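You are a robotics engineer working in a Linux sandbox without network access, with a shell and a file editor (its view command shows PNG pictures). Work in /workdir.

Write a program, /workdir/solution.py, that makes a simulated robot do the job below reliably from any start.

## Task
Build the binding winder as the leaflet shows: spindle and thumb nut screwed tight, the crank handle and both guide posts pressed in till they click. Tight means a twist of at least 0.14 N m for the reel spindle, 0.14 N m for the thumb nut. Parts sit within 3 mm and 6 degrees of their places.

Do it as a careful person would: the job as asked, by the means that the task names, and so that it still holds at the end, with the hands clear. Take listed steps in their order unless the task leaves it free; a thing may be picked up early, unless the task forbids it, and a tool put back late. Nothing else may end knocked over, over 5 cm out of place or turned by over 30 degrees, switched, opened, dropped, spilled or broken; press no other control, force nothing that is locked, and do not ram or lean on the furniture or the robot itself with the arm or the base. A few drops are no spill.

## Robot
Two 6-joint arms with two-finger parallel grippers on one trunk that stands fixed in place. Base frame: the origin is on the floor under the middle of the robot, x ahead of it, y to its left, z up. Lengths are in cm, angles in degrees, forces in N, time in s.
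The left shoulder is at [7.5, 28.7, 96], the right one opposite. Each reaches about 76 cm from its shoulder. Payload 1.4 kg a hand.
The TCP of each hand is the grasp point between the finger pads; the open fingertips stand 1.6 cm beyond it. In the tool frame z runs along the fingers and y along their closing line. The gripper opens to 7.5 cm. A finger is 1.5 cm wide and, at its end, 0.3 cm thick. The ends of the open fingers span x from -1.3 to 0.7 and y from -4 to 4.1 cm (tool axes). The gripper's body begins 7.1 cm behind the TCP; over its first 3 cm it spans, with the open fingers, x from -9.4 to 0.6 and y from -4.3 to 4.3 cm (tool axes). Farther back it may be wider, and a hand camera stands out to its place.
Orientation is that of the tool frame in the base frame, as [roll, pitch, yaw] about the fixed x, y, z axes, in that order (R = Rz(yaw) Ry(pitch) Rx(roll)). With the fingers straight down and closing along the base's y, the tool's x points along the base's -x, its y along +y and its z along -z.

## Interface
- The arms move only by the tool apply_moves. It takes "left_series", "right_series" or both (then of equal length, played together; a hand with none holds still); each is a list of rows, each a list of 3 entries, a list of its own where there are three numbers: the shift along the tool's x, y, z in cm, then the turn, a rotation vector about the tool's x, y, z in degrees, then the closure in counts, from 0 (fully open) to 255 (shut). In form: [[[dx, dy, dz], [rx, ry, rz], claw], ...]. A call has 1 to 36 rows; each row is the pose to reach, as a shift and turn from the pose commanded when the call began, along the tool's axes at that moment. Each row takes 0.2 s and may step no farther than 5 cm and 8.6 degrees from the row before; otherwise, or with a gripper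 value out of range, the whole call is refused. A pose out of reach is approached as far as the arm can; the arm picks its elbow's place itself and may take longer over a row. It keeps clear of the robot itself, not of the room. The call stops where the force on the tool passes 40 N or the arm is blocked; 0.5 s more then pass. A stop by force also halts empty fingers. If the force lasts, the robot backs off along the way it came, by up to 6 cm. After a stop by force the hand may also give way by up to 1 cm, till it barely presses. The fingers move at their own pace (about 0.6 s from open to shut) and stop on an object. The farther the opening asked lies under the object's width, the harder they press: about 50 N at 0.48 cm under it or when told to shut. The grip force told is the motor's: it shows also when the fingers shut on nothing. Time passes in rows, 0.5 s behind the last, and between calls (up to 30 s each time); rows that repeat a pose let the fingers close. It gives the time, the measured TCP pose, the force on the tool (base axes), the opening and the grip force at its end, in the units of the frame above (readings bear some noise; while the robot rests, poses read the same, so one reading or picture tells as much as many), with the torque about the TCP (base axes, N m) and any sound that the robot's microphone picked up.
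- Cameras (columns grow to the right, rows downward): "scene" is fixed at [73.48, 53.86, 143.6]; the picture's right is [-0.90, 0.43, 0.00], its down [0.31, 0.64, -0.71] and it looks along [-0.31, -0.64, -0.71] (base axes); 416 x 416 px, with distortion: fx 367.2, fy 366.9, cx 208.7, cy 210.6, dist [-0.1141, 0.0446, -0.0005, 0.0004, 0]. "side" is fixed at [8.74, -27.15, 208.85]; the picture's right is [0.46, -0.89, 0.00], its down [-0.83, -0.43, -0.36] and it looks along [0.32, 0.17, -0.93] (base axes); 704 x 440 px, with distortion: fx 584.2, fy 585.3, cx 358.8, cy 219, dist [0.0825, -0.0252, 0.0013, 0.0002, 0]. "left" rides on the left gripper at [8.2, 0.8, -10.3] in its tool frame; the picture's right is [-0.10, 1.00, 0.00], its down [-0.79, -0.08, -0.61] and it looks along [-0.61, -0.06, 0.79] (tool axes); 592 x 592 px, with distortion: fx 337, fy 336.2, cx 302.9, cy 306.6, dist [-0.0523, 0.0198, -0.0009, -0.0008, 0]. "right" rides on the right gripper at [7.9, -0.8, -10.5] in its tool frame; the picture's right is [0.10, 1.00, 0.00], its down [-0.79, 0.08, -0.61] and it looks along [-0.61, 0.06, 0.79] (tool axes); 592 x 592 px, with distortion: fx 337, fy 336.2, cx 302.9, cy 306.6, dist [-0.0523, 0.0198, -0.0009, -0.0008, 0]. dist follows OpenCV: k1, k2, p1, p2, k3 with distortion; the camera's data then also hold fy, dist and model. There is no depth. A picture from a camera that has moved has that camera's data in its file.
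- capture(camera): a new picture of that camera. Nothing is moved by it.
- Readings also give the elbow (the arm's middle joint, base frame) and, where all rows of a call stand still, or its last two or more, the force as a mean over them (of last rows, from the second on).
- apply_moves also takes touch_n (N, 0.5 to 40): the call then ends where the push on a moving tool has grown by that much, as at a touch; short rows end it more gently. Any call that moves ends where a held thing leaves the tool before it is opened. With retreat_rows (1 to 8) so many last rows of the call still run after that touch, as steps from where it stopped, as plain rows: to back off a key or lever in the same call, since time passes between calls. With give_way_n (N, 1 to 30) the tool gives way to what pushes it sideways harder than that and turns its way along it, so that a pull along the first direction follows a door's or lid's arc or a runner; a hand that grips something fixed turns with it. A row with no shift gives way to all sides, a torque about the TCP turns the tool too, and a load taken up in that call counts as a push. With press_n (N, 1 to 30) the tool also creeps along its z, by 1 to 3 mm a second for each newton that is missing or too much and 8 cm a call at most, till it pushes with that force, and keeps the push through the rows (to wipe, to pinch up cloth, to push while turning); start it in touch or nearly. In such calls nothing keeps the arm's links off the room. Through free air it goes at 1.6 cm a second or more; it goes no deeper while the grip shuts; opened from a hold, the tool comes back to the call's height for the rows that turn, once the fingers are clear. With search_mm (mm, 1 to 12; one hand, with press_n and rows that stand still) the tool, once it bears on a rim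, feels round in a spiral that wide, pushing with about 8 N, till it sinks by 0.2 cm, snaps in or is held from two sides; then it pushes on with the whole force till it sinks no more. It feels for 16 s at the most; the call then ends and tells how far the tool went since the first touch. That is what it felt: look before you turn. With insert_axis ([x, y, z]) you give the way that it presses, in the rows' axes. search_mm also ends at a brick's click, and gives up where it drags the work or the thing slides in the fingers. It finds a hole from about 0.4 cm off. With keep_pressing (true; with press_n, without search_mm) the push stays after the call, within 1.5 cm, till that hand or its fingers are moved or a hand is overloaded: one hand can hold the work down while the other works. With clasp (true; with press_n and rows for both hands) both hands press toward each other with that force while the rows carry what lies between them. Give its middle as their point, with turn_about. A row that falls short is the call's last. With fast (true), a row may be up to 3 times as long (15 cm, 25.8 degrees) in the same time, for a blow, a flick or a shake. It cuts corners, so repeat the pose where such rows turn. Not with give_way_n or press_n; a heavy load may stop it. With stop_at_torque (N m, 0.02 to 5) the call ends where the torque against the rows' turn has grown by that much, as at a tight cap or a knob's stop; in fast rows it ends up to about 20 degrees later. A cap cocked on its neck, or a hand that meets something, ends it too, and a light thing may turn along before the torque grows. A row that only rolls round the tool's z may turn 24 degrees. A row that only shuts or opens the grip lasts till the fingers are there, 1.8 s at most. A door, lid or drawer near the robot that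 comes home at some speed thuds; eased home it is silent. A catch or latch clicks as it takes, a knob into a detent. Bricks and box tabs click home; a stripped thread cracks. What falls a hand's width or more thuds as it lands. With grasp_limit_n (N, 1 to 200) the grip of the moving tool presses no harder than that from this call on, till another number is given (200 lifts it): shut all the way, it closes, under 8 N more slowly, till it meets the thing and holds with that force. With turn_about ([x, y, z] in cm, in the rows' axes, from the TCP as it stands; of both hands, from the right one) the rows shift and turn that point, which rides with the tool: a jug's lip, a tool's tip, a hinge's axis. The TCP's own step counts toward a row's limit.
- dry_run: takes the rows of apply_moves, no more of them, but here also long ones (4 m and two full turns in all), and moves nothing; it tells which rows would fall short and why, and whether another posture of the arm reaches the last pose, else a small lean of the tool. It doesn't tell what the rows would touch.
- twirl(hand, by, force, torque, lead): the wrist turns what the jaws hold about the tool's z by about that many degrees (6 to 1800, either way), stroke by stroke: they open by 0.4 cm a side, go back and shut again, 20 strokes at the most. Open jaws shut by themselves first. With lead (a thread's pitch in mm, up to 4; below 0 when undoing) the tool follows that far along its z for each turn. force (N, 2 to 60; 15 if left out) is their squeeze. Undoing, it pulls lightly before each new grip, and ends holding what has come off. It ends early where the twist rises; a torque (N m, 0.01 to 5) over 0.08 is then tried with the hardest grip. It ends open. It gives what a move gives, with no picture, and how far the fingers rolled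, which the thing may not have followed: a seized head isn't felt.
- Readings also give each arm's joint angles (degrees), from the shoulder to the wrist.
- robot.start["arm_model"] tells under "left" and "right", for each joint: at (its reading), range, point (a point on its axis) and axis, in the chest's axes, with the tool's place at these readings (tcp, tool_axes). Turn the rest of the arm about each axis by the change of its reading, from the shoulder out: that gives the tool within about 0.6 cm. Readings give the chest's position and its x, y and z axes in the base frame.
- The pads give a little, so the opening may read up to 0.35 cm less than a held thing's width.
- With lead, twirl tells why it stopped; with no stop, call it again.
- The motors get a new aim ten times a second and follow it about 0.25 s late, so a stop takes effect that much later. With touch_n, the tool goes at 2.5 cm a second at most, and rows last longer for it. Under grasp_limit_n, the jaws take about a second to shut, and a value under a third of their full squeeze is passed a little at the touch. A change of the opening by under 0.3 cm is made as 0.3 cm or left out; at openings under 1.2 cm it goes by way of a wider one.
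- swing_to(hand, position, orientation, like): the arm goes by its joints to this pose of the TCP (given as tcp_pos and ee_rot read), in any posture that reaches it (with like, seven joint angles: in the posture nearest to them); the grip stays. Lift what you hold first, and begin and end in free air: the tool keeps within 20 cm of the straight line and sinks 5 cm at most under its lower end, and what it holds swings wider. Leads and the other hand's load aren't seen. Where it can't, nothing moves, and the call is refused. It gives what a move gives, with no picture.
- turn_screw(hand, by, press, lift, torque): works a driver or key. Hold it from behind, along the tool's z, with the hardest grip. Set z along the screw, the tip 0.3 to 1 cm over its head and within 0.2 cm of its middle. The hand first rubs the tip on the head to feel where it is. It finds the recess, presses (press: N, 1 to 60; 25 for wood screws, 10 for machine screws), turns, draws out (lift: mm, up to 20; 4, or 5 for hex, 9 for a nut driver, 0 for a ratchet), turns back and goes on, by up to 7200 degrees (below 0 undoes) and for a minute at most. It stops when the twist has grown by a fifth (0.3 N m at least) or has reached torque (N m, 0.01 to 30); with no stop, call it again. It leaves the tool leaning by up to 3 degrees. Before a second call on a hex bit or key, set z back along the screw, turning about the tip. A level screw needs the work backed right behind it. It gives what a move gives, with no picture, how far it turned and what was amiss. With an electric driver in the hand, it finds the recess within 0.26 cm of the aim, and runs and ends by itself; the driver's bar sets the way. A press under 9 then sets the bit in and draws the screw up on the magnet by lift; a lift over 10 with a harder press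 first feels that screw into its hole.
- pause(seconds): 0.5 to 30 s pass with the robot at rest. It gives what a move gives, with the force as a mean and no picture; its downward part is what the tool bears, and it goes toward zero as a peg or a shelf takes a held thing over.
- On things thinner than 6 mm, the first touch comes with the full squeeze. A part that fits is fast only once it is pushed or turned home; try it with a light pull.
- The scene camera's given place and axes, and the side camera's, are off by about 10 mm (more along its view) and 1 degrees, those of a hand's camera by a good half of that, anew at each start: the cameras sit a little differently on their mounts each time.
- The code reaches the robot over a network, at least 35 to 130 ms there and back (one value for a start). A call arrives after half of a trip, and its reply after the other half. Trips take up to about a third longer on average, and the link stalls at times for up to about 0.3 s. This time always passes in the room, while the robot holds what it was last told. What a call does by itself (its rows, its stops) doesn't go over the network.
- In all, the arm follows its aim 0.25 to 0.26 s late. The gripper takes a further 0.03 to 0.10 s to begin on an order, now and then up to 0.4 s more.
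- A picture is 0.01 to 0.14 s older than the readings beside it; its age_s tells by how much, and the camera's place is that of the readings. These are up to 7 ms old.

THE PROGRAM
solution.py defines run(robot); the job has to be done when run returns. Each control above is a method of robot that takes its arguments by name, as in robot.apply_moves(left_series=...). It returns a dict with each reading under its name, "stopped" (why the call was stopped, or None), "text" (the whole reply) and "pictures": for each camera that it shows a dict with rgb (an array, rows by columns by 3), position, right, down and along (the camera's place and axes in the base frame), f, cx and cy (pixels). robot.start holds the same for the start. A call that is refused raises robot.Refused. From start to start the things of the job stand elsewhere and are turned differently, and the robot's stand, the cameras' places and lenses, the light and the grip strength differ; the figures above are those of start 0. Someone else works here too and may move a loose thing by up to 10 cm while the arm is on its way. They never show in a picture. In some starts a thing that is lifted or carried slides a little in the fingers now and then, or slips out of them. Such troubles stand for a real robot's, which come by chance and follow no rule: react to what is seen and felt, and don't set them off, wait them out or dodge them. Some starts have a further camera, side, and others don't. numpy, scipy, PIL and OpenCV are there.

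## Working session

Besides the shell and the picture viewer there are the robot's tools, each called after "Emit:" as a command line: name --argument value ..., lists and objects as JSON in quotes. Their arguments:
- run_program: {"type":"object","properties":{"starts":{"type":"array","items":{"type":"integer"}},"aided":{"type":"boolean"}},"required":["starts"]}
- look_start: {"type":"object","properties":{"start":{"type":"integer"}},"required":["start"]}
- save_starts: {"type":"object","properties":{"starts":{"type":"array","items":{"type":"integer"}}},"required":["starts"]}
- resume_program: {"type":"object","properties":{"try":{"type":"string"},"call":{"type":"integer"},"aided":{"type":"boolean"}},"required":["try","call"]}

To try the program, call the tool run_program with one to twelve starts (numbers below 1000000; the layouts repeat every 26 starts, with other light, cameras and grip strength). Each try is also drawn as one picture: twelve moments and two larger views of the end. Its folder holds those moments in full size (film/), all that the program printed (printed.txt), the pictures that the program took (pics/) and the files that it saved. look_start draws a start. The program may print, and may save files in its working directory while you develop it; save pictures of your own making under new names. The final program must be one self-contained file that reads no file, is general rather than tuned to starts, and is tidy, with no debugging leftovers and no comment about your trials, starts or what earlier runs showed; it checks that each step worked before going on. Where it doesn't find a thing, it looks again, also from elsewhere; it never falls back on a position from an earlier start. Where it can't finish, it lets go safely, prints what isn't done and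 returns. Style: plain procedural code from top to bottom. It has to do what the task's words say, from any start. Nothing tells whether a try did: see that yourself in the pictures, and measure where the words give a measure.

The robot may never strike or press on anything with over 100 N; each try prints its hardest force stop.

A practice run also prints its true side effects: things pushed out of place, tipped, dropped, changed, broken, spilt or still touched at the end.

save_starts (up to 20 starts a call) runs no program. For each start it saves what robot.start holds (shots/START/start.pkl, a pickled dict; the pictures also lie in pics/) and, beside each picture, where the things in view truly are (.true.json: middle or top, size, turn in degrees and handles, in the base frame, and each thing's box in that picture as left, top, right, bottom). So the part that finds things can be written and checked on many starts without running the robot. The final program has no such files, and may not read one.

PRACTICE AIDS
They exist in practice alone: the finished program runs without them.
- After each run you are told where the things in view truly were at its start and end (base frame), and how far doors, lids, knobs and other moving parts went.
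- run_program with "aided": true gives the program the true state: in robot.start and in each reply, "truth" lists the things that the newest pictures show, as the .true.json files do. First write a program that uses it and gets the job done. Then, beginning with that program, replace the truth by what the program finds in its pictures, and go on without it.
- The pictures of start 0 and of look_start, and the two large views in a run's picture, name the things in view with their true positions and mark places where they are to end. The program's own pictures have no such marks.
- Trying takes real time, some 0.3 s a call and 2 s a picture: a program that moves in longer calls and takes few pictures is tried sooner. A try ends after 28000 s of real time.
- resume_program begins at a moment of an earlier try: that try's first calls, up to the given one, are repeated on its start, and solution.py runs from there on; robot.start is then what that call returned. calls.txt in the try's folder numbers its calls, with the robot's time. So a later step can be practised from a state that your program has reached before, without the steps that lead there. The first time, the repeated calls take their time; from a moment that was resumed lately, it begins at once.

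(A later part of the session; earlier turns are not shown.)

```bash
cd /workdir; cat src/e_fit.py src/f_space.py
```

```text
# ---------------------------------------------------------------- fitting shapes to pictures

def form_of(name):
    return SHAPES[name.rstrip("12")]


def place_of(name):
    """A thing's pose in the world, also while a hand holds it."""
    for hand, arm in world.arm.items():
        if arm.held == name:
            return tool(hand) @ arm.grip
    return world.things[name]


def moved_to(name, T):
    """Records a thing's pose. What stands in the base or the block goes along with it."""
    box = form_of(name).box
    if box and name in world.things:
        back = inv(world.things[name])
        for other, place in world.things.items():
            x, y, z = (back @ place)[:3, 3]
            if abs(x) < box[0] / 2 and abs(y) < box[1] / 2 and z > .4:
                world.things[other] = T @ back @ place
    world.things[name] = T


def bodies_except(*names):
    return [(place_of(name), body) for name in world.things if name not in names for body in form_of(name).bodies]


def visible_edges(view, name, T):
    """Edge points of a thing at T that the view shows: in the thing's frame, as pixels, and the edges' normals."""
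    eye = view.T[:3, 3]
    form = form_of(name)
    spacing = max(norm(eye - T[:3, 3]) / view.K[0, 0] * 4, .5 if form.box else 0)
    local, ways = outline(form, carry(inv(T), eye), spacing)
    points = carry(T, local)
    pixels = project(view, points)
    along = project(view, points + .05 * ways @ T[:3, :3].T) - pixels
    k = np.nonzero(in_picture(view, pixels, 8) & (norm(along) > 1e-4))[0]
    k = k[~blocked(points[k], eye, [b for hand, (S, gap) in view.hands.items() for b in hand_bodies(S, gap, hand != view.hand)], .1)]
    k = k[~blocked(points[k], eye, bodies_except(name), -.06)]
    return local[k], pixels[k], unit(along[k])[:, ::-1] * [1, -1]


def contrast(view, pixels, normals):
    """How sharply the colour changes across an edge at these pixels, relative to the brightness."""
    a, b = pick_pixels(view.smooth, pixels + normals), pick_pixels(view.smooth, pixels - normals)
    return norm(a - b) / (norm(a + b) / 2 + 60)


def find_edges(view, pixels, normals, reach):
    """How far along each normal the nearest clear edge lies, and how clear it is (0 to 1)."""
    steps = np.arange(-reach - .5, reach + .51, .5)
    across = pixels[:, None] + steps[:, None] * normals[:, None]
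    along = 1.5 * normals[:, None, ::-1] * [1, -1]
    sharp = sum(contrast(view, across + k * along, normals[:, None]) for k in (-1, 0, 1)) / 3
    left, middle, right = sharp[:, :-2], sharp[:, 1:-1], sharp[:, 2:]
    score = ((middle >= left) & (middle > right)) * np.minimum(middle, .2 + .2 * middle) * np.exp(-(steps[1:-1] / reach) ** 2)
    n, k = np.arange(len(pixels)), score.argmax(1)
    fine = .25 * (left - right)[n, k] / np.minimum((left - 2 * middle + right)[n, k], -1e-9)
    return steps[k + 1] + fine.clip(-.25, .25), (score[n, k] > 0) * np.clip((middle[n, k] - .025) / .08, 0, 1)


def frame_in(view, hand):
    return np.eye(4) if hand is None else view.hands[hand][0]


def edge_scores(name, T, candidates, views, step, hand=None):
    """How well the edges agree at each of several poses near T, which lie about step apart."""
    score = np.zeros(len(candidates))
    for view in views:
        F = frame_in(view, hand)
        local, _, normals = visible_edges(view, name, F @ T)
        if len(local):
            k = slice(None, None, len(local) // 120 + 1)
            pixels = project(view, carry(F @ candidates, local[k]))
            width = max(1.5, .6 * step * view.K[0, 0] / norm((F @ T)[:3, 3] - view.T[:3, 3]))
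            score += np.minimum(contrast(view, pixels, width * normals[k]), .3).mean(1)
    return score


def fit_pose(name, T, views, spread, hand=None, reaches=(6, 4, 3, 2, 2), about=None):
    """Fits a thing's pose (in the tool frame, if hand is given) to the edges in the views.

    spread tells how far it may be from T, as a turn about the point `about` on its axis and a shift.
    Returns the pose, the share of its outline that was found, and the pose's covariance."""
    pivot = pose((0, 0, form_of(name).top / 2 if about is None else about))
    start, d, share = T @ pivot, np.zeros(6), 0
    prior = np.diag(np.asarray(spread, float) ** -2) if np.ndim(spread) == 1 else np.linalg.inv(spread)
    normal = prior
    for reach in reaches:
        T, rows, misses, weights = nudged(start, d) @ inv(pivot), [], [], []
        trials = nudged(start, d + np.eye(6) * 1e-3) @ inv(pivot)
        for view in views:
            F = frame_in(view, hand)
            local, pixels, normals = visible_edges(view, name, F @ T)
            if len(local) > 3:
                miss, clear = find_edges(view, pixels, normals, reach)
                rows.append((((project(view, carry(F @ trials, local)) - pixels) * normals).sum(-1) / 1e-3).T)
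                misses.append(miss)
                weights.append(clear)
        if not rows:
            return T, 0, np.linalg.inv(prior)
        A, miss, clear = np.vstack(rows), np.concatenate(misses), np.concatenate(weights)
        step = np.zeros(6)
        for scale in (reach / 2, reach / 3, reach / 3):
            weight = .5 * clear / (1 + ((miss - A @ step) / scale) ** 2) ** 2
            normal = (A.T * weight) @ A + prior
            step = np.linalg.solve(normal, A.T @ (weight * miss) - prior @ d)
        d = d + step
        share = np.mean((clear > .3) & (np.abs(miss - A @ step) < 1.2))
    return nudged(start, d) @ inv(pivot), share, np.linalg.inv(normal)


# ---------------------------------------------------------------- free space and ways through it

MAP_STEP, MAP_CORNER, MAP_SIZE = .25, np.array([-10.0, -90.0]), np.array([480, 720])
MARGINS = np.array([0, .25, .5, 1, 1.5, 2.25], np.float32)
AZIMUTHS = np.arange(-180, 180, 10.0)
PARKED = np.array([42, -8, 100, 72, 0, 0.0])
JOINT_RANGE = np.array([[-95, -40, 28, -85, -70, -112], [95, 100, 160, 85, 70, 112]])


def relief(*without):
    """The heights of the table and all on it, grown sideways by each of the margins."""
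    x, y = (MAP_CORNER[i] + MAP_STEP * np.indices(MAP_SIZE)[i] for i in (0, 1))
    ahead, aside = x - world.mat[0], y - world.mat[1]
    leaflet = (np.abs(aside) < 27) * np.clip((ahead - MAT_HALF[0] - 1) * 1.5, 0, 28)
    beside_mat = 35 * ((np.abs(aside) > MAT_HALF[1] + 14) & (ahead > -6))
    own_shelf = (x < 18) * 12 + (x < 11) * 20
    heights = (MAT_Z + np.max([leaflet, beside_mat, own_shelf, 0 * x + world.unseen], axis=0)).astype(np.float32)
    held = [arm.held for arm in world.arm.values()]
    for T, body in bodies_except(*without, *held):
        points = carry(T, body.points)
        patch = np.zeros_like(heights)
        cells = cv2.convexHull(np.rint((points[:, :2] - MAP_CORNER) / MAP_STEP * 16).astype(np.int32)[:, ::-1].copy())
        heights = np.maximum(heights, cv2.fillConvexPoly(patch, cells, float(points[:, 2].max()), shift=4))
    discs = [cv2.getStructuringElement(cv2.MORPH_ELLIPSE, (2 * int(m / MAP_STEP) + 1,) * 2) for m in MARGINS]
    return np.stack([cv2.dilate(heights, disc) for disc in discs], -1)


def clearance(ground, points):
    cells = np.clip(np.rint((points[..., :2] - MAP_CORNER) / MAP_STEP).astype(int), 0, MAP_SIZE - 1)
    return np.minimum(MARGINS, points[..., 2:].astype(np.float32) - ground[cells[..., 0], cells[..., 1]]).max(-1)


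def link_skin(hand, q):
    joints = chain(hand, q)[1][..., 2:5, :]
    middles = np.array([[1, 0, 0], [.75, .25, 0], [.5, .5, 0], [.25, .75, 0], [0, 1, 0], [0, .5, .5], [0, 0, 1]]) @ joints
    return (middles[..., None, :] + 4.5 * np.vstack([np.eye(3), -np.eye(3)])).reshape(joints.shape[:-2] + (-1, 3))


def arm_skin(hand, q, gap=None):
    """Points on the arm, the hand and what it holds."""
    arm = world.arm[hand]
    points = hand_skin(arm.gap if gap is None else gap)
    if arm.held:
        points = np.vstack([points, carry(arm.grip, form_of(arm.held).skin)])
    return np.concatenate([carry(true_tool(hand, q, 0, arm.error), points), link_skin(hand, q)], -2)


def apart(hand, points, claimed=()):
    """How near these points of an arm come to the other arm, as it stands and in the postures claimed for it."""
    other = arm_skin(OTHER[hand], np.array([world.arm[OTHER[hand]].q, *claimed]))
    return np.minimum(cKDTree(other.reshape(-1, 3)).query(points, distance_upper_bound=8)[0].min(-1), 8)


def joint_line(*postures):
    return np.vstack([np.linspace(a, b, int(np.abs(b - a).max() / 2) + 2)[k > 0:] for k, (a, b) in enumerate(zip(postures, postures[1:]))])


def route(hand, goal, gap, detours=150):
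    """A joint path to goal that keeps clear of everything, over it where needed; None if there is none."""
    start, ground = world.arm[hand].q, relief()
    ends = arm_skin(hand, np.array([start, goal]), gap)
    at_ends, least_apart = clearance(ground, ends).min(1, keepdims=True), min(3, apart(hand, ends[0]) - .3)

    def is_free(*postures):
        points = arm_skin(hand, joint_line(*postures), gap)
        wanted = np.minimum(1.4, (at_ends - .55 + .3 * norm(points[:, None] - ends)).min(1))
        return (clearance(ground, points) >= wanted).all() and apart(hand, points).min() > least_apart

    tucked = [np.r_[q[0], PARKED[1:4], q[4:]] for q in (start, goal)]
    ways = [(start, goal)]
    for lift in (5, 10, 16, 24, 34):
        a, b = (np.array([q[0], max(q[1] - lift, min(q[1], -25)), *q[2:]]) for q in (start, goal))
        ways += [(start, a, b, goal)] + [(start, a, *tucked, b, goal)] * (lift > 12)
    for way in ways:
        if is_free(*way):
            return joint_line(*way)
    swerves = np.random.default_rng(0).normal([0, -10, 0, 0, 0, 0], [7, 10, 16, 16, 12, 14], (detours, 6))
    vias = [next((via for via in np.clip(end + swerves, *JOINT_RANGE) if is_free(end, via) and is_free(via, tuck)), None)
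            for end, tuck in zip((start, goal), tucked)]
    if vias[0] is None or vias[1] is None or not is_free(*tucked):
        return None
    return joint_line(start, vias[0], *([] if is_free(*vias) else tucked), vias[1], goal)


def travel(hand, goal, opening=None):
    """Takes the arm through free air to these joint readings, with the fingers as narrow as they may be on the way."""
    arm = world.arm[hand]
    gap = arm.gap if opening is None else min(arm.gap, opening)
    path = route(hand, goal, gap)
    if path is None and not is_parked(OTHER[hand]) and world.arm[OTHER[hand]].held is None:
        park(OTHER[hand])
        path = route(hand, goal, gap)
    if path is None:
        raise Trouble("no free way for the " + hand + " arm")
    rows = paced(hand, path, 2.6 if arm.held else 3.8)
    if opening is not None:
        opening = np.where(np.arange(len(rows)) < len(rows) - 4, min(arm.opening, opening), opening)
    if not drive(hand, rows, opening):
        raise Trouble("the " + hand + " arm was stopped on its way")


def parking(hand):
    return PARKED * [SIDE[hand], 1, 1, 1, 1, 1]


def is_parked(hand):
    return np.abs(world.arm[hand].q - parking(hand)).max() < 4


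def park(hand):
    if not is_parked(hand):
        travel(hand, parking(hand))


def strain(q, room):
    """How awkward a posture is."""
    return np.where(room > .3, 3 * np.exp(-room / 5) + (q[..., 4] / 60) ** 2 + (q[..., 5] / 110) ** 2, np.inf)


def viewpoints(hand, point, distance, azimuth, pitch, claimed=()):
    """Joint readings from which the hand's camera sees a point, the best first, with their costs."""
    D, A, P = (a.ravel() for a in np.meshgrid(distance * np.array([1, 1.2, 1.5, 1.9]), AZIMUTHS, np.arange(-30, 61, 10.0)))
    R = tool_axes(A, P)
    sight = R @ spin(1, -18)[:, 2]
    T = pose(point - D[:, None] * sight - R @ world.arm[hand].mount[:3, 3], R)
    q, room = joints_for(hand, T)
    cost = strain(q, room - 2) + (wrap(A - azimuth) / 30) ** 2 + ((P - pitch) / 20) ** 2 + 4 * (D / distance - 1)
    k = np.argsort(cost)[:min(150, np.isfinite(cost).sum())]
    points = arm_skin(hand, q[k], 7.5)
    k = k[(clearance(relief(), points).min(-1) > 1.6) & (apart(hand, points, claimed) > 4.5)] if len(k) else k
    return [(cost[i], q[i], point - D[i] * sight[i]) for i in k]


def look_at(hand, points, names, azimuth, pitch, distance, claimed=()):
    """Takes the hand's camera to where it sees these points of the named things well, and looks. Returns that view in a list, or none."""
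    points, other = np.reshape(points, (-1, 3)), OTHER[hand]
    in_front = hand_bodies(tool(other), world.arm[other].gap) + bodies_except(*names)
    found = viewpoints(hand, points.mean(0), distance, azimuth, pitch, claimed)
    for _, q, _ in sorted(found, key=lambda f: f[0] + 25 * blocked(points, f[2], in_front, .1).mean())[:6]:
        if route(hand, q, world.arm[hand].gap, 40) is not None:
            travel(hand, q, 7.5)
            return [look(hand)]
    return []


def way_off(T):
    """The direction nearest to straight up in which open fingers leave what is between them."""
    return unit(UP - T[..., :3, 1] * T[..., 2:3, 1])


def above(hand, T, gap, least=2.5):
    """The nearest pose from which the hand can travel: straight over T or, for an empty hand, also back from it."""
    ground, steps = relief(), np.arange(0, 16, .5)
    up, back = way_off(T), -T[:3, 2]
    ways = np.array([up] if world.arm[hand].held else [up, unit(up + back), back, unit(back - up * (back @ up - .3))])
    poses = pose(steps[:, None] * ways[:, None]) @ T
    q, room = joints_for(hand, poses)
    ease = np.minimum(clearance(ground, arm_skin(hand, q, gap)).min(-1), 1.5)
    usable = np.logical_and.accumulate((room >= np.minimum(.2, room[:, :1])) & (ease >= np.minimum(ease[:, :1], .5) - .01), 1)
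    worth = 10 * ease + 3 * np.minimum(steps, least) - .3 * steps - .5 * np.arange(len(ways))[:, None]
    return poses[np.unravel_index(np.where(usable, worth, -np.inf).argmax(), worth.shape)]


def rise(hand, least=2.5):
    glide(hand, above(hand, tool(hand), world.arm[hand].gap, least), 1.0)
```

```bash
cd /workdir; cat src/g_survey.py src/h_plan.py
```

```text
# ---------------------------------------------------------------- finding the things

def find_mat(views):
    """The middle of the blue mat, from pictures of any cameras."""
    x, y = np.meshgrid(np.arange(15, 100, .5), np.arange(-70, 70, .5), indexing="ij")
    votes = np.zeros(x.shape, np.float32)
    for view in views:
        pixels = project(view, np.stack([x, y, 0 * x + MAT_Z], -1))
        colours = pick_pixels(view.smooth, pixels)
        pale = (colours.min(-1) > .75 * colours.max(-1)) & (colours.min(-1) > 90)
        votes += in_picture(view, pixels) * (is_blue(colours) - .5 * pale - .05)
    score = cv2.boxFilter(votes, -1, tuple(int(n) for n in 4 * MAT_HALF[::-1] + 1), normalize=False, borderType=cv2.BORDER_CONSTANT)
    if score.max() < 800:
        raise Trouble("the mat is not in view")
    best = np.unravel_index(score.argmax(), score.shape)
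    return np.array([x[best], y[best]])


def survey(hand):
    """Looks over this hand's side of the mat from many postures."""
    views = []
    for ahead, aside, turn, pitch, distance in ((-9, 27, -25, 5, 30), (7, 29, 25, 25, 30), (9, 14, -35, 30, 28), (-11, 12, 40, -10, 27),
                                                (-2, 22, 0, 45, 34), (10, 2, 30, 35, 30), (-10, -2, -40, 10, 27), (3, -8, 0, 25, 32),
                                                (-13, 20, -70, 15, 27), (0, 8, 65, 15, 27)):
        point = np.array([world.mat[0] + ahead, world.mat[1] + SIDE[hand] * aside, MAT_Z])
        found = viewpoints(hand, point, distance, heading(point - shoulder(hand)) + SIDE[hand] * turn, pitch)
        if found:
            travel(hand, found[0][1], 7.5)
            views.append(look(hand))
    return views


# For each thing: its colour, the height at which to look for it, and its size there.
LOOKS = {"base": ("wood", 2.5, (26, 13.6)), "block": ("wood", 1.6, (13, 4.5)), "teal": ("teal", .3, (11.2,)),
         "cream": ("cream", 1.0, (11.2,)), "roll": ("pink", 5.6, (5.6,)), "spacer": ("red", .6, (4,)),
         "nut": ("brass", 1.0, (3,)), "spindle": ("black", 1.6, (3.4, 1.9)), "crank": ("black", .9, (2.8, 1.8)),
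         "post": ("steel", .7, (9.6, 1.4))}
# For things that can lie: the slope of the axis from upright, and the place on it that stays at a known height.
LYING = {"spindle": (98, .9, 1.88), "crank": (84.5, 2.3, .85), "post": (90, 6, .7), "roll": (90, 2.9, 2.8)}


def colour_of(view, kind):
    """Where the picture shows that colour, once the mat has been given its usual blue."""
    sample = view.smooth[::4, ::4].reshape(-1, 3)
    blue = is_blue(sample)
    r, g, b = np.moveaxis(view.smooth * ([60, 85, 130] / np.median(sample[blue], axis=0) if blue.sum() > 50 else 1) + 1, -1, 0)
    green, blue = g / r, b / r
    grey = (np.abs(green - 1.06) < .15) & (np.abs(blue - 1.15) < .3)
    return {"wood": (green > .7) & (green < .93) & (blue > .5) & (blue < green - .08), "teal": (green > 1.5) & (b < 1.25 * g),
            "cream": grey & (r > 175), "pink": (green > .42) & (green < .88) & (blue > green - .02), "red": (green < .48) & (blue < .55),
            "brass": (green > .62) & (green < .98) & (blue < .48), "black": (blue < 1.55) & (green > .85) & (g < 72),
            "steel": grey & (r > 55) & (r < 140)}[kind]


def unexplained(view, name):
    """The pixels that show neither a hand nor another known thing."""
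    free = np.ones(view.rgb.shape[:2], np.uint8)
    hands = [b for hand, (S, gap) in view.hands.items() for b in hand_bodies(S, gap, hand != view.hand)]
    for T, body in hands + bodies_except(name):
        points = carry(T, body.points)
        pixels = project(view, points[(points - view.T[:3, 3]) @ view.T[:3, 2] > 1])
        if len(pixels) > 2:
            cv2.fillConvexPoly(free, cv2.convexHull(np.rint(pixels).astype(np.int32)), 0)
    return cv2.erode(free, np.ones((5, 5), np.uint8))


def votes_for(name, kind, points, views):
    """The share of the views in which each point has that colour."""
    hits, seen = 0, .4
    for view in views:
        pixels = project(view, points)
        weight = in_picture(view, pixels) * pick_pixels(unexplained(view, name), pixels) / (1 + (norm(points - view.T[:3, 3]) / 50) ** 4)
        hits, seen = hits + weight * pick_pixels(colour_of(view, kind).astype(np.float32), pixels), seen + weight
    return hits / seen


def best_patches(name, views):
    """Where on the table the thing's colour fills its outline best, and how that is turned there."""
    kind, height, size = LOOKS[name.rstrip("12")]
    x, y = np.meshgrid(np.arange(-23, 24, .25) + world.mat[0], np.arange(-47, 47, .25) + world.mat[1], indexing="ij")
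    votes = votes_for(name, kind, np.stack([x, y, 0 * x + MAT_Z + height], -1), views).astype(np.float32)
    span = np.arange(-int(2 * size[0]) - 10, int(2 * size[0]) + 11) * .25
    cells = np.stack(np.meshgrid(span, span, indexing="ij"), -1)
    yaws, scores = np.arange(-90, 90, 5.0) if len(size) == 2 else [0], []
    for yaw in yaws:
        outside = (np.abs(cells @ spin(2, yaw)[:2, :2]) - np.divide(size, 2)).max(-1) if len(size) == 2 else norm(cells) - size[0] / 2
        inner, rim = outside < 0, (outside > .3) & (outside < 1.5)
        scores.append(cv2.filter2D(votes, -1, (inner / inner.sum() - .8 * rim / rim.sum()).astype(np.float32)))
    off_mat = (np.abs(x - world.mat[0]) > MAT_HALF[0]) | (np.abs(y - world.mat[1]) > MAT_HALF[1])
    score, patches = np.max(scores, axis=0) * np.where(off_mat, .4, 1), []
    while len(patches) < 3 and score.max() > .15:
        k = np.unravel_index(score.argmax(), score.shape)
        patches.append((np.array([x[k], y[k], MAT_Z]), yaws[np.argmax([s[k] for s in scores])]))
        score[np.hypot(x - x[k], y - y[k]) < max(2, size[0] / 2)] = 0
    return patches


def lying(name, spot, yaw):
    """A thing lying on the mat, its axis toward yaw, its stoutest place over the spot."""
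    slope, along, height = LYING[name.rstrip("12")]
    return pose([spot[0], spot[1], MAT_Z + height], spin(2, yaw) @ spin(1, slope)) @ pose((0, 0, -along))


def guesses(name, spot, yaw, views):
    """Rough poses of a thing whose colour shows at a spot on the table."""
    if name == "spindle":
        yaws = np.arange(0, 360, 3.0)
        shafts = np.array([carry(lying(name, spot, a), np.outer(np.arange(3, 11.5, .5), UP)) for a in yaws])
        steel = votes_for(name, "steel", shafts, views).mean(1)
        return [lying(name, spot, yaws[np.argmax(steel + np.roll(steel, 1) + np.roll(steel, -1))]), pose(spot)]
    if name in ("crank", "post1", "post2"):
        return [lying(name, spot, yaw + turn) for turn in ((0, 180, 25, 205, -25, 155) if name == "crank" else (0, 180))]
    return [pose(spot, spin(2, yaw + turn)) for turn in ((0, 180) if name == "base" else (0,))]


def nearest_views(views, point, count):
    shown = [v for v in views if in_picture(v, project(v, point), 15) and not blocked(point[None], v.T[:3, 3], hand_bodies(*v.hands[v.hand], False), .3)[0]]
    return sorted(shown, key=lambda v: norm(v.T[:3, 3] - point))[:count]


def middle_of(name, T):
    return carry(T, form_of(name).top / 2 * UP)


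def settle_fit(name, T, views, loose=1.0):
    """Fits a thing that rests somewhere near T. Returns its pose and the share of its outline that was found."""
    views = nearest_views(views, middle_of(name, T), 8)
    upright = tilt(T) < 30
    spread = [.1, .1, 4 * loose, loose / 2, loose / 2, .03] if upright else [3, 3, 12 * loose, loose / 2, loose / 2, .06]
    T, share, _ = fit_pose(name, T, views, spread, about=None if upright else LYING[name.rstrip("12")][1])
    if name == "cream":
        turns = T @ pose(R=spin(2, np.arange(0, 360, 1.5)))
        T, share, _ = fit_pose(name, turns[np.argmax(socket_scores(turns, views))], views, spread, reaches=(3, 2, 2))
    return T, share


def socket_scores(turns, views):
    """How well the edges of the cream flange's socket show at each of these poses."""
    score = np.zeros(len(turns))
    rims = [(circle(r, z, *SOCKET[:2], 24), r) for r, z, x, _ in SHAPES["cream"].rims if x]
    local = np.vstack([ring for ring, _ in rims])
    ways = np.vstack([np.cross(UP, ring - SOCKET) / r for ring, r in rims])
    for view in views:
        pixels = project(view, carry(turns, local))
        normals = unit(project(view, carry(turns, local + .05 * ways)) - pixels)[..., ::-1] * [1, -1]
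        shown = in_picture(view, pixels) & (pick_pixels(unexplained(view, "cream"), pixels) > 0)
        sharp = np.minimum(contrast(view, pixels, normals), .12)
        score += (shown * (sharp - sharp[shown].mean())).sum(1) / norm(view.T[:3, 3] - turns[0, :3, 3]) if shown.any() else 0
    return score


def find_in(name, views):
    """Finds a thing in the views. Tells whether it did."""
    if name.startswith("post") and "block" in world.things:
        taken = [world.things[other][:3, 3] for other in ("post1", "post2") if other != name and other in world.things]
        starts = [T for T in world.things["block"] @ pose(BLOCK_SEATS) if all(norm(T[:3, 3] - p) > 1 for p in taken)]
        T, share = max((settle_fit(name, T, views, .2) for T in starts), key=lambda fit: fit[1])
        if share > .5:
            world.things[name] = T
            return True
    best, most = None, .4
    for spot, yaw in best_patches(name, views):
        T, share = max((settle_fit(name, T, views) for T in guesses(name, spot, yaw, views)), key=lambda fit: fit[1])
        if share > most:
            best, most = T, share + .1
        if most > .65:
            break
    note("find_in", name, most - .1)
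    if best is not None:
        moved_to(name, best)
    return best is not None


def look_all_over():
    views = []
    for hand in HANDS:
        if world.arm[hand].held is None:
            views += survey(hand)
            park(hand)
    return views


def free_hands(point):
    """The empty hands, the one nearer to the point first."""
    return sorted((hand for hand in HANDS if world.arm[hand].held is None), key=lambda hand: norm(shoulder(hand) - point))


def look_closely(name):
    T = world.things[name]
    points = carry(T, np.outer([.1, .5, .9], form_of(name).top * UP))
    for hand in free_hands(points[1]):
        views = look_at(hand, points, [name], heading(points[1] - shoulder(hand)), 15, 26 if name == "base" else 19)
        if views:
            return views
    return []


def look_around(point):
    views = []
    for hand in free_hands(point):
        for turn in (-35, 35):
            views += look_at(hand, [*point[:2], MAT_Z + 1], [], heading(point - shoulder(hand)) + turn, 10, 30)
        park(hand)
    return views


def confirm(name, views):
    """Tells whether the views show a thing where it is believed to be, and refines its pose if so."""
    T = world.things[name]
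    starts = [T] + [turned(T, middle_of(name, T), 180 * UP)] * (name == "crank" and tilt(T) > 30)
    found, share = max((settle_fit(name, start, views) for start in starts), key=lambda fit: fit[1])
    note("confirm", name, share, gap_between(found, T), view=views)
    if share > .45:
        moved_to(name, found)
    return share > .45


def find(name):
    """Makes sure where a thing is. If it isn't where it was, the search goes round that place and then all over the mat."""
    misses = 0
    for _ in range(6):
        views = look_closely(name) if name in world.things else []
        if views and confirm(name, views):
            return
        if not (views and find_in(name, views)):
            misses += 1
            if misses > 3:
                break
            world.unseen = 6
            views += look_around(world.things[name][:3, 3]) if misses == 1 and name in world.things else look_all_over()
            world.unseen = 0
            find_in(name, views)
    raise Trouble("the " + name + " is not to be found")


# ---------------------------------------------------------------- places and holds

# The leaflet's steps. For each part: what it goes on and where it sits on that; then, as heights over that seat,
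# where it first meets what it goes on, the rims that it has to pass, and where it comes to rest under its own weight.
STEPS = {"spindle": SimpleNamespace(on="base", at=STUD, meets=1.4, rims=[1.35], rests=.75),
         "spacer": SimpleNamespace(on="spindle", at=1.95 * UP, meets=10.1, rims=[10.05, 8.85], rests=0),
         "teal": SimpleNamespace(on="spindle", at=2.85 * UP, meets=9.2, rims=[9.15, 7.95], rests=0),
         "roll": SimpleNamespace(on="spindle", at=3.2 * UP, meets=8.85, rims=[1.25], rests=0),
         "cream": SimpleNamespace(on="spindle", at=8.2 * UP, meets=3.9, rims=[3.8, 2.6, .88], rests=0),
         "nut": SimpleNamespace(on="spindle", at=10.75 * UP, meets=1.25, rims=[1.25], rests=.8),
         "crank": SimpleNamespace(on="cream", at=SOCKET - .75 * UP, meets=.75, rims=[.72], rests=.2),
         "post1": SimpleNamespace(on="base", at=POST_HOLES[0] - 1.2 * UP, meets=1.2, rims=[1.2], rests=.2),
         "post2": SimpleNamespace(on="base", at=POST_HOLES[1] - 1.2 * UP, meets=1.2, rims=[1.2], rests=.2)}
THREADED, PRESSED, FLAT = ("spindle", "nut"), ("crank", "post1", "post2"), ("spacer", "teal", "cream", "nut")
HOVER = 2.2

# Where a part may be gripped: its width there, the height on its axis, and what speaks against it.
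# For flat parts, the height is that of the face which the fingertips must stay above.
GRIPS = {"spindle": [(1.2, 4, 0), (1.2, 6.5, .2), (1.2, 9.3, .6), (3.6, 1.15, 1)], "roll": [(5.6, 3.6, 0), (5.6, 4.8, .5)],
         "crank": [(1.8, 2.4, 0)], "post": [(1.4, 9.3, 0), (1.4, 6.5, .3)],
         "spacer": [(4, 0, 0)], "teal": [(3.1, .33, 0)], "cream": [(2.8, 1.16, 0)], "nut": [(2.95, .15, 0)]}
PAD = np.array([0, 0, 1.0])


def seat_of(name):
    return world.things[STEPS[name].on] @ pose(STEPS[name].at)


def goals_for(name):
    """Where a part may be let go: (pose, the rise needed over it, cost). A ring may slide down the last of the spindle alone."""
    step = STEPS[name]
    drops = [step.rests] if step.rests else [d for d in (0, 1, 2, 3, 4.5) if d < step.meets - 2]
    return [(shifted(seat_of(name), d * UP), step.meets + HOVER - d, .6 * (d - drops[0])) for d in drops]


def holds_on(name, elbow_room=.8):
    """The ways to grip a part, each with its tool poses all round the part's axis, in the part's frame."""
    found, form = [], form_of(name)
    for width, height, cost in GRIPS[name.rstrip("12")]:
        for pitch in np.arange(-10 if name == "cream" else -35, 63, 2.5) if name in FLAT else np.arange(-150, 151, 5.0):
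            lean = np.radians(pitch)
            level = height + (name in FLAT) * (.2 + .55 * (np.cos(lean) + abs(np.sin(lean))))
            hold = SimpleNamespace(width=width, opening=min(7.5, width + 2 * elbow_room), pitch=pitch, height=level, across=True,
                                   cost=cost + (pitch / 90) ** 2, poses=pose(level * UP, tool_axes(AZIMUTHS, pitch)) @ pose(-PAD))
            points = carry(inv(hold.poses[0]), form.skin)
            depth = [(carry(inv(T), points) @ body.planes[:, :3].T + body.planes[:, 3]).max(1).min()
                     for T, body in hand_bodies(np.eye(4), hold.opening)]
            if min(depth[:4]) > .08 and min(depth[4:]) > .5:
                found.append(hold)
    for turn in (90, -90) if name in ("crank", "roll") else ():
        found.append(SimpleNamespace(width=form.top, opening=min(7.5, form.top + 2 * elbow_room), pitch=turn, height=form.top / 2, across=False,
                                     cost=4, poses=pose(form.top / 2 * UP, spin(2, AZIMUTHS) @ spin(0, turn)) @ pose(-PAD)))
    return found


def pose_costs(hand, poses, gap, ground, rise, spare=0.0):
    """How awkward it is to have the tool at these poses and to rise from them; infinite where it can't be done."""
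    q, room = joints_for(hand, poses)
    room = np.minimum(room, joints_for(hand, pose(rise * way_off(poses)) @ poses)[1])
    cost = strain(q, room - spare) + (poses[..., 2, 1] / .25) ** 2
    k = np.nonzero(cost < 12)
    if len(k[0]):
        points = hand_skin(gap)
        comfort = np.clip(.25 + .15 * (norm(points[:, [0, 2]] - [0, 1.5]) - .6), .25, 1.5)
        ease = np.minimum((clearance(ground, carry(poses[k], points)) / comfort).min(-1), clearance(ground, link_skin(hand, q[k])).min(-1))
        cost[k] += np.where(ease > .28, 6 * (1 - np.minimum(ease, 1)) ** 2, np.inf)
    return np.where(cost < 12, cost, np.inf)


def hold_costs(holds, stops, ground):
    """For each hand, hold, stop and azimuth: the cost of holding a part there. A stop is (pose, rise, cost)."""
    table = np.zeros((2, len(holds), len(stops), len(AZIMUTHS)))
    for gap in {hold.opening for hold in holds}:
        k = [i for i, hold in enumerate(holds) if hold.opening == gap]
        poses, own = np.array([holds[i].poses for i in k]), np.array([holds[i].cost for i in k])
        for h, hand in enumerate(HANDS):
            for s, (T, rise, cost) in enumerate(stops):
                table[h, k, s] = pose_costs(hand, T @ poses, gap, ground, rise, .7) + cost + own[:, None] / 2
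    return table


def free_spots(name, ground):
    """Stops at which a part can be put down on the mat for a new grip."""
    spots, kind = [], name.rstrip("12")
    ahead, aside = (a.ravel() for a in np.meshgrid(np.arange(-14, 15, 2.0), np.arange(-34, 35, 2.0)))
    points = np.column_stack([ahead + world.mat[0], aside + world.mat[1], 0 * ahead + MAT_Z])
    starts = [] if name in PRESSED else [pose()]
    if kind in LYING and (name != "roll" or tilt(place_of(name)) > 30):
        starts += [shifted(lying(name, (0, 0), yaw), -MAT_Z * UP) for yaw in range(0, 360, 30)]
    for start in starts:
        footprint = carry(start, form_of(name).skin)[:, :2] + points[:, None, :2]
        on_mat = (np.abs(footprint - world.mat) < MAT_HALF - 2).all((1, 2))
        cells = np.clip(np.rint((footprint - MAP_CORNER) / MAP_STEP).astype(int), 0, MAP_SIZE - 1)
        free = points[on_mat & (ground[cells[..., 0], cells[..., 1], -1] < MAT_Z + .01).all(1)]
        for wish in ((40, 0), (50, 0), (42, 22), (42, -20), (52, 24), (50, -24)) if len(free) else ():
            T = shifted(start, free[np.argmin(norm(free[:, :2] - wish))])
            spots += [T] * all(np.abs(T - other).max() > .1 for other in spots)
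    return [(T, 3, 0) for T in spots]


def best_move(name, holds, ground, goals, later=None):
    """The first pick and place on the best way to one of the goals, by way of the mat where one grip won't do.

    With later, the ground as it will be in the part's turn, the first move has to end on the mat."""
    start = hold_costs(holds, [(world.things[name], 3, 0)], ground)[:, :, 0]
    end = hold_costs(holds, goals, ground if later is None else later).min((2, 3))
    stops, total = goals, start.min(2) + end + (0 if later is None else np.inf)
    if total.min() > 9 and np.isfinite(start.min()):
        both = ground if later is None else np.maximum(ground, later)
        spots = free_spots(name, both)
        each = hold_costs(holds, spots, both).min(3)
        flat = each.reshape(end.size, len(spots))
        onward = (flat + end.reshape(-1, 1)).min(0) + 6
        onward = np.minimum(onward, ((flat[:, :, None] + flat[:, None]).min(0) + onward + 6).min(1, initial=np.inf))
        by_mat = start.min(2) + (each + onward).min(2, initial=np.inf)
        if by_mat.min() < total.min():
            stops, total = [(T, rise, cost) for (T, rise, _), cost in zip(spots, onward) if np.isfinite(cost)], by_mat
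    h, i = np.unravel_index(total.argmin(), total.shape)
    return SimpleNamespace(hand=HANDS[h], hold=holds[i], pick=holds[i].poses[start[h, i].argmin()], stops=stops, final=stops is goals, cost=total.min())


def plan_move(name, goals, later=None):
    """The best move, with the fingers opened only a little where there is no room for more."""
    ground = relief(name)
    plan = best_move(name, holds_on(name), ground, goals, later)
    if plan.cost > 14:
        tight = best_move(name, holds_on(name, .4), ground, goals, later)
        plan = tight if tight.cost + 3 < plan.cost else plan
    return plan


def plan_ahead(name):
    """A move to make now, if the steps before a part's own would shut it in; otherwise None."""
    present = world.things
    world.things = dict(present)
    for earlier in list(STEPS)[:list(STEPS).index(name)]:
        world.things[earlier] = seat_of(earlier)
    goals, later = goals_for(name), relief(name)
    waiting = plan_move(name, goals).cost
    world.things = present
    plan = plan_move(name, goals, later) if waiting > 12 else None
    return plan if plan and plan.cost + 2 < waiting else None


def plan_place(hand, stops):
    """The best of the stops for the part as it really lies in the hand, and the tool's pose there; None if none will do."""
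    arm = world.arm[hand]
    poses = np.array([T @ pose(R=spin(2, AZIMUTHS)) @ inv(arm.grip) for T, _, _ in stops])
    ground = relief()
    costs = np.array([pose_costs(hand, each, arm.hold.opening, ground, rise) + cost for each, (_, rise, cost) in zip(poses, stops)])
    if not np.isfinite(costs).any():
        return None
    s, a = np.unravel_index(costs.argmin(), costs.shape)
    return stops[s][0], poses[s, a]


def plan_strokes(name, angle, widest):
    """The hand, the hold and the first tool pose of an easy clockwise stroke, as long as can be up to angle."""
    T, holds = world.things[name], holds_on(name)
    table = hold_costs(holds, [(T, 1, 0)], relief(name))[:, :, 0, ::-1]
    table += np.array([5 * widest * (hold.width < 2) for hold in holds])[:, None]
    best = (-np.inf, None)
    for h, i, a in zip(*np.nonzero(np.isfinite(table))):
        costs = np.roll(table[h, i], -a)[:min(20, int(angle / 10) + 2)]
        steps = np.arange(len(costs))
        worth = (10 * steps / (1 + steps / 25) - 8 * np.maximum.accumulate(costs))[1:]
        if worth.max() > best[0]:
            best = (worth.max(), SimpleNamespace(hand=HANDS[h], hold=holds[i], tool=T @ holds[i].poses[-1 - a], by=10.0 * (1 + worth.argmax())))
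    if best[1] is None:
        raise Trouble("no hand can turn the " + name)
    return best[1]
```

```bash
cd /workdir; cat src/i_act.py src/j_fit_on.py src/k_screw.py src/l_main.py
```

```text
# ---------------------------------------------------------------- picking and putting down

def holder(name):
    return next((hand for hand in HANDS if world.arm[hand].held == name), None)


def approach(name, hand, grasp, opening):
    """Brings the open fingers near a grasp, which is given in the part's frame, and checks there that the part is still in place."""
    park(OTHER[hand])
    travel(hand, joints_for(hand, above(hand, world.things[name] @ grasp, opening))[0], opening)
    view = look(hand)
    T, share, _ = fit_pose(name, world.things[name], [view], [.3, .3, .5, .08, .08, .03])
    note("approach", name, share, view.located, gap_between(T, world.things[name]), view=view)
    if share < .25:
        raise Trouble("the " + name + " is no longer where it was")
    return T


def shut_on(name, hand, hold, force):
    set_fingers(hand, 0, force, 4)
    gap = world.arm[hand].gap
    if not -.4 < gap - hold.width < .25:
        note("badgap", name, gap)
        raise Trouble("the fingers did not get the " + name)


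def seated_grip(grip, hold):
    """A part's pose in the tool frame, once the closing fingers have centred it."""
    point, axis = carry(grip, hold.height * UP), grip[:3, 2]
    level = unit(axis * [1, 0, 1]) if hold.across else axis
    return shifted(turned(grip, point, np.degrees(np.cross(axis, level))), (0, -point[1], 0))


def sight_held(hand, views):
    """Measures how the part lies in the hand; it may have slid between the fingers."""
    arm = world.arm[hand]
    name, spread, pivot = arm.held, [1, 3, 1, .3, .15, .3], carry(arm.grip, arm.hold.height * UP)
    grip, share, _ = fit_pose(name, arm.grip, views, spread, hand, about=arm.hold.height)
    first = share
    x, z, turn = (a.ravel() for a in np.meshgrid(np.arange(-1.2, 1.3, .15), np.arange(-1.2, 1.3, .15), np.arange(-24, 25, 3.0)))
    slid = pose(pivot + np.column_stack([x, 0 * x, z]), spin(1, turn)) @ pose(-pivot) @ arm.grip
    scores = edge_scores(name, arm.grip, slid, views, .15, hand)
    for _ in range(3):
        k = scores.argmax()
        other, other_share, _ = fit_pose(name, slid[k], views, spread, hand, about=arm.hold.height)
        if other_share > share + .04:
            grip, share = other, other_share
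        scores[(np.hypot(x - x[k], z - z[k]) < .35) & (np.abs(turn - turn[k]) < 7)] = 0
    note("sight", name, first, share, gap_between(grip, arm.grip), arm.gap, view=views)
    arm.grip = grip


def pick(name, plan):
    hand, arm = plan.hand, world.arm[plan.hand]
    note("plan", name, hand, plan.hold.pitch, plan.hold.height, plan.hold.opening, plan.final, plan.cost)
    T = approach(name, hand, plan.pick, plan.hold.opening)
    grasp = T @ plan.pick
    glide(hand, shifted(grasp, .25 * way_off(grasp)), .5)
    tries = home_in(hand, grasp, carry(grasp, PAD), .15, height_tolerance=.1)
    note("at", name, tries, gap_between(tool(hand), grasp))
    shut_on(name, hand, plan.hold, 200 if name in PRESSED else 45)
    arm.held, arm.hold, arm.grip = name, plan.hold, seated_grip(inv(tool(hand)) @ T, plan.hold)
    arm.lag[-1], arm.lag_spread[-1], arm.lag_spread[:, -1] = LAG_MEAN[-1], 0, np.diag(LAG_SPREAD ** 2)[-1]
    rise(hand)
    sight_held(hand, [look(hand)])


def tool_for(hand, goal, near):
    """The tool pose that has the held part at goal, turned about the part's axis to be like the pose near."""
    T = goal @ inv(world.arm[hand].grip)
    M = goal[:3, :3].T @ near[:3, :3] @ T[:3, :3].T @ goal[:3, :3]
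    return turned(T, goal[:3, 3], goal[:3, 2] * np.degrees(np.arctan2(M[1, 0] - M[0, 1], M[0, 0] + M[1, 1])))


def let_go(hand):
    arm = world.arm[hand]
    if arm.held:
        world.things[arm.held], arm.held = place_of(arm.held), None
    set_fingers(hand, arm.hold.opening, 200)
    rise(hand)


def put_down(hand, stops):
    """Sets the held part down at the best of the stops."""
    arm = world.arm[hand]
    name, choice = arm.held, plan_place(hand, stops) or plan_place(hand, free_spots(arm.held, relief()))
    if choice is None:
        raise Trouble("no place to put the " + name + " down")
    goal, near = choice
    travel(hand, joints_for(hand, above(hand, near, arm.gap))[0])
    sight_held(hand, [look(hand)])
    glide(hand, shifted(tool_for(hand, goal, near), -.05 * UP), .4)
    spot = place_of(name) @ inv(goal)
    note("down", name, gap_between(tool(hand), tool_for(hand, goal, near)))
    let_go(hand)
    world.things[name] = shifted(goal, (carry(spot, middle_of(name, goal)) - middle_of(name, goal)) * [1, 1, 0])


def fetch(name):
    """Gets a part into a hand with a grip that suits its place. Returns the hand, where to let go, and the tool's pose there."""
    for _ in range(5):
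        stops = []
        if not holder(name):
            plan = plan_move(name, goals_for(name))
            if not np.isfinite(plan.cost):
                raise Trouble("no grip reaches both the " + name + " and its place")
            pick(name, plan)
            stops = [] if plan.final else plan.stops
        hand = holder(name)
        choice = None if stops else plan_place(hand, goals_for(name))
        if choice:
            return hand, *choice
        put_down(hand, stops)
        find(name)
    raise Trouble("no good grip on the " + name)


def bring_out(name):
    """Moves a part to an open place on the mat if the steps before its own would shut it in."""
    if name in world.things and plan_ahead(name):
        find(name)
        plan = plan_ahead(name)
        if plan:
            pick(name, plan)
            put_down(plan.hand, plan.stops)
            find(name)


# ---------------------------------------------------------------- fitting a part onto its place

def offset(name):
    """How far a part is from its seat: sideways, in height and in tilt."""
    T, seat = place_of(name), seat_of(name)
    return norm(T[:2, 3] - seat[:2, 3]), T[2, 3] - seat[2, 3], tilt(T)


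def is_on(name, height):
    aside, over, slant = offset(name)
    return aside < .3 and -.4 < over < height and slant < 6


def follow_seat(name, views):
    """Refines where the base is, and on it the part that carries this one."""
    T, share, _ = fit_pose("base", world.things["base"], views, [.01, .01, 1, .3, .3, .01])
    note("base", share, gap_between(T, world.things["base"]), [v.located for v in views])
    if share < .3:
        T, share = world.things["base"], 0
    moved_to("base", T)
    carrier = STEPS[name].on
    if carrier != "base":
        spread = [.01, .01, 4 if carrier == "cream" else .01, .06, .06, .01]
        T, share, _ = fit_pose(carrier, world.things[carrier], views, spread, reaches=(4, 3, 2, 2))
        note("carrier", carrier, share, gap_between(T, world.things[carrier]))
        world.things[carrier] = T
    return share > .3


def inspect(name):
    """Looks at a part's place from both sides and finds the part on it, at whatever height. Tells whether it is there."""
    seat, views = seat_of(name), []
    points = carry(seat, np.outer([0, .5, 1], form_of(name).top * UP))
    for hand in free_hands(seat[:3, 3]):
        views += look_at(hand, points, [name, "spindle"], heading(seat[:3, 3] - shoulder(hand)), 30, 21)
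    world.things[name] = seat
    follow_seat(name, views)
    seat, best, most = seat_of(name), None, .4
    for height in np.arange(0, STEPS[name].meets + .3, .35):
        T, share, _ = fit_pose(name, shifted(seat, height * UP), views, [1, 1, .01, .06, .06, .3])
        if share > most:
            best, most = T, share + .03
        if most > .75 and height > 1:
            break
    world.things[name] = shifted(seat, (MAT_Z - seat[2, 3]) * UP) if best is None else best
    if name == "cream" and best is not None:
        world.things[name] = settle_fit(name, best, views, .2)[0]
    note("inspect", name, most - .03, np.array(offset(name)), view=views)
    return best is not None


def lower(hand, seat, height, near, speed):
    """Takes the held part along the seat's axis to a height over the seat."""
    start = tool_for(hand, shifted(seat, offset(world.arm[hand].held)[1] * UP), near)
    poses = line(start, tool_for(hand, shifted(seat, height * UP), near))
    return drive(hand, paced(hand, joint_path(hand, poses), speed))


def stir(hand, seat, height, near, radius):
    """Circles the held part about the seat's axis, turning it to and fro while it bears down lightly."""
    phase = np.linspace(0, 4 * np.pi, 31)
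    reach = radius * np.minimum(1, np.minimum(phase, phase[::-1]) / np.pi)
    poses = around(tool_for(hand, shifted(seat, height * UP), near), seat[:3, 3], 5 * np.sin(.5 * phase))
    poses = pose(np.column_stack([reach * np.cos(phase), reach * np.sin(phase), 0 * phase])) @ poses
    return drive(hand, joint_path(hand, poses), push=-1.8 * UP)


def watch(name, hand, near, end):
    """Brings the other hand's camera beside the held part, clear of the way that part will go."""
    seat, T = seat_of(name), tool(hand)
    heights = np.linspace(end, STEPS[name].meets + HOVER, 5)
    claimed = joints_for(hand, np.array([tool_for(hand, shifted(seat, h * UP), near) for h in heights]))[0]
    points = carry(place_of(name), np.outer([0, -1, world.arm[hand].hold.height], UP))
    azimuth = heading(np.cross(T[:3, 1], UP)) + 85 * SIDE[hand]
    return look_at(OTHER[hand], points, [name, "spindle", "base"], azimuth, 35, 17, claimed)


def pass_rim(name, hand, near, rim, end, watched):
    """Lowers the held part past a rim, feeling round for the opening if it catches. Tells whether it got past."""
    seat, deep = seat_of(name), max(rim - .6, end - .05)
    lower(hand, seat, deep, near, .25)
    for radius in (.1, .2, .3, None):
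        if watched and rim - deep < .59:
            sight_held(hand, [look(OTHER[hand])])
        note("rim", name, rim, radius, np.array(offset(name)), world.arm[hand].force)
        if offset(name)[1] < (rim + deep) / 2:
            return True
        if radius:
            stir(hand, seat, rim - .25, near, radius)
    return False


def slide_on(name, hand, goal, near):
    """Lines the held part up over its place by two cameras, and lowers it till it is where it may be let go."""
    step, end = STEPS[name], goal[2, 3] - seat_of(name)[2, 3]
    park(OTHER[hand])
    travel(hand, joints_for(hand, tool_for(hand, shifted(seat_of(name), (step.meets + HOVER) * UP), near))[0])
    sight_held(hand, [look(hand)])
    glide(hand, tool_for(hand, shifted(seat_of(name), (step.meets + .9) * UP), near), .4)
    for attempt in range(4):
        views = [look(hand)]
        views += watch(name, hand, near, end)
        sight_held(hand, views)
        if not follow_seat(name, views) and attempt == 0:
            note("NOSEAT")
        mouth = shifted(seat_of(name), step.meets * UP)
        tries = home_in(hand, tool_for(hand, mouth, near), mouth[:3, 3], .05, .35)
        note("home", name, tries, np.array(offset(name)))
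        if all(pass_rim(name, hand, near, rim, end, len(views) > 1) for rim in step.rims if rim > end):
            if offset(name)[1] > end + .15:
                lower(hand, seat_of(name), end + .05, near, .5)
            return
        lower(hand, seat_of(name), step.meets + .9, near, .4)
    raise Trouble("the " + name + " does not go on")


def press_home(name, hand):
    """Pushes the held part straight down in ever firmer pulses till it clicks."""
    arm, pulse = world.arm[hand], np.r_[np.linspace(.15, 1, 7), 1, 1, 1, np.linspace(.8, 0, 5)]
    for force in (17, 22, 27, 32):
        q, arm.lead = arm.q, np.zeros(6)
        pushing = np.outer(force * pulse, push_terms(hand, q, seat_of(name)[:3, 3])[:, 2])
        send(hand, q + lag_terms(hand, q, arm.lead) @ arm.lag - pushing, arm.opening)
        note("press", name, force, world.heard, np.array(offset(name)))
        if "snap" in world.heard:
            world.clicked.add(name)
            return


# ---------------------------------------------------------------- turning and screwing

PITCH = .125


def around(T, axis, angles):
    """The pose T turned about the upright line through a point."""
    return pose(axis, spin(2, angles)) @ pose(-np.asarray(axis)) @ T


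def turn_about(hand, T, axis, start, end, speed, **options):
    """Swings the tool about that line, between two angles counted from the pose T."""
    poses = around(T, axis, np.linspace(start, end, int(abs(end - start) / 4) + 2))
    return drive(hand, paced(hand, joint_path(hand, poses), speed), **options)


def turn_part(name, by, force, torque, speed, widest=False):
    """Turns a part about the spindle's axis stroke by stroke, clockwise if by is negative.

    Tells whether the twist ended that: a stroke was stopped at that torque, and the next one at once."""
    plan, way = plan_strokes(name, abs(by), widest), np.sign(by)
    hand, hold, axis = plan.hand, plan.hold, world.things[name][:3, 3]
    note("strokes", name, hand, hold.pitch, hold.width, plan.by, by)
    T = plan.tool if by < 0 else around(plan.tool, axis, -plan.by)
    world.arm[hand].hold = hold
    approach(name, hand, inv(world.things[name]) @ T, hold.opening)
    glide(hand, T, .6)
    left, stops = abs(by), 0
    while True:
        tries = home_in(hand, T, carry(T, PAD), .15, height_tolerance=.15)
        shut_on(name, hand, hold, force)
        stroke = plan.by if stops else min(plan.by, left)
        free = turn_about(hand, T, axis, 0, way * stroke, speed, push=-UP * (name in THREADED), stop_at_torque=torque)
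        done = stroke / 2 + wrap(way * (heading(tool(hand)[:3, 1]) - heading(T[:3, 1])) - stroke / 2)
        note("stroke", name, tries, free, done, world.reply[hand + "_ft_torque"][2])
        set_fingers(hand, hold.opening, 200)
        stops, left = 0 if free else 2 if stops and done < 22 else 1, left - (stroke if free else max(done, 10))
        sunk = np.clip(done / 360 * PITCH, 0, max(offset(name)[1], 0)) * (name in THREADED)
        T, world.things[name] = shifted(T, -sunk * UP), shifted(world.things[name], -sunk * UP)
        if stops == 2 or left < (-60 if stops else 1):
            break
        turn_about(hand, T, axis, way * done, 0, 3.5)
    rise(hand)
    return stops == 2


def screw_tight(name):
    """Runs a part down its thread with a light grip, then tightens it with a firm one.

    It is tight when it is down and either the twist stops the firm strokes or the whole base begins to turn."""
    for _ in range(5):
        turn_part(name, -max(offset(name)[1], 0) / PITCH * 360 - 300, 30 if name == "spindle" else 18, .15, 2.2)
        if not inspect(name):
            raise Trouble("the " + name + " has left its thread")
        if offset(name)[1] < .15:
            before = heading(world.things["base"][:3, 0])
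            stopped = turn_part(name, -28, 200, .22, .6, widest=True)
            seen = inspect(name)
            note("firm", name, stopped, wrap(heading(world.things["base"][:3, 0]) - before))
            if seen and is_on(name, .15) and (stopped or wrap(heading(world.things["base"][:3, 0]) - before) < -2):
                return
    raise Trouble("the " + name + " does not get tight")


def turn_socket():
    """Turns the cream flange till its socket points along the base, as in the leaflet."""
    for _ in range(3):
        miss = wrap(heading(world.things["base"][:3, 0]) - heading(world.things["cream"][:3, 0]))
        note("socket", miss)
        if abs(miss) < 3.5:
            return
        turn_part("cream", miss, 18, .2, 1.5)
        if not inspect("cream"):
            raise Trouble("the cream flange has left the spindle")


# ---------------------------------------------------------------- the job

def is_fitted(name):
    if name in PRESSED:
        return is_on(name, .3) and (name in world.clicked or offset(name)[1] < .08)
    return is_on(name, STEPS[name].rests + .22)


def locate(name):
    """Finds a part, whether it is on its place already or loose."""
    near_seat = name in world.things and offset(name)[0] < 2.5
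    if not (near_seat and inspect(name)):
        find(name)


def do_step(name):
    """Carries out one step of the leaflet, from wherever its part is now."""
    if not holder(name):
        locate(name)
    if holder(name) or not is_fitted(name):
        hand, goal, near = fetch(name)
        slide_on(name, hand, goal, near)
        if name in PRESSED:
            press_home(name, hand)
        world.things[name], world.arm[hand].held = place_of(name), None
        set_fingers(hand, world.arm[hand].hold.opening, 200)
        if route_blocked_by_watcher(hand):
            park(OTHER[hand])
        world.things[name] = shifted(seat_of(name), STEPS[name].rests * UP)
        rise(hand)
        if not (inspect(name) and is_fitted(name)):
            raise Trouble("the " + name + " does not sit in its place")
    if name in THREADED:
        screw_tight(name)
    if name == "cream":
        turn_socket()
    yaw = heading(world.things[name][:3, 0]) - heading(seat_of(name)[:3, 0]) if name == "cream" else 0
    world.things[name] = seat_of(name) @ pose(R=spin(2, yaw))


def route_blocked_by_watcher(hand):
    arm = world.arm[hand]
    way = joints_for(hand, line(tool(hand), above(hand, tool(hand), arm.gap)))[0]
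    return apart(hand, arm_skin(hand, way)).min() < 3


def back_off():
    """After a mishap: frees the empty hands, lifts what is held clear, and looks whether the base has moved."""
    world.unseen = 0
    for hand, arm in world.arm.items():
        if not is_parked(hand):
            rest(hand)
            if arm.held in world.clicked or not arm.held and arm.opening == 0:
                let_go(hand)
            else:
                rise(hand)
    for hand in HANDS:
        if not world.arm[hand].held:
            park(hand)
    find("base")


def persist(action, name, tries):
    """Tries an action again after each mishap. Tells whether it worked."""
    for attempt in range(tries):
        try:
            if attempt or world.upset:
                back_off()
            world.upset = False
            action(name)
            return True
        except (Trouble, world.robot.Refused) as trouble:
            note("TROUBLE", name, str(trouble))
            world.upset = str(trouble)
    return False


def find_everything(_):
    world.unseen = 12.2
    for hand in HANDS:
        park(hand)
    views = look_all_over()
    note("survey", view=views)
    for name in ("base", "block", "post1", "post2", "teal", "cream", "roll", "spacer", "nut", "spindle", "crank"):
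        find_in(name, views)
    if "base" not in world.things or "block" not in world.things:
        raise Trouble("the base or the post block is not in view")
    world.unseen = 0


def clear_hands(_):
    for hand in HANDS:
        if world.arm[hand].held:
            put_down(hand, [])
    for hand in HANDS:
        park(hand)


def build():
    while world.to_do:
        name = world.to_do[0]
        checkpoint(name)
        for later in world.to_do[1:] if name in ("spindle", "teal", "cream") else ():
            if not persist(bring_out, later, 1):
                persist(clear_hands, None, 2)
        if not persist(do_step, name, 7):
            return
        note("DONE", name)
        world.to_do.pop(0)


def run(robot):
    wake(robot)
    world.things, world.clicked, world.to_do, world.upset = {}, set(), list(STEPS), False
    world.mat = find_mat([make_view(picture) for picture in robot.start["pictures"].values()])
    if persist(find_everything, None, 2):
        build()
    reason = world.upset
    persist(clear_hands, None, 3)
    print("Not done: " + ", ".join(world.to_do) + " (" + reason + ")" if world.to_do else "The winder is built.")
```

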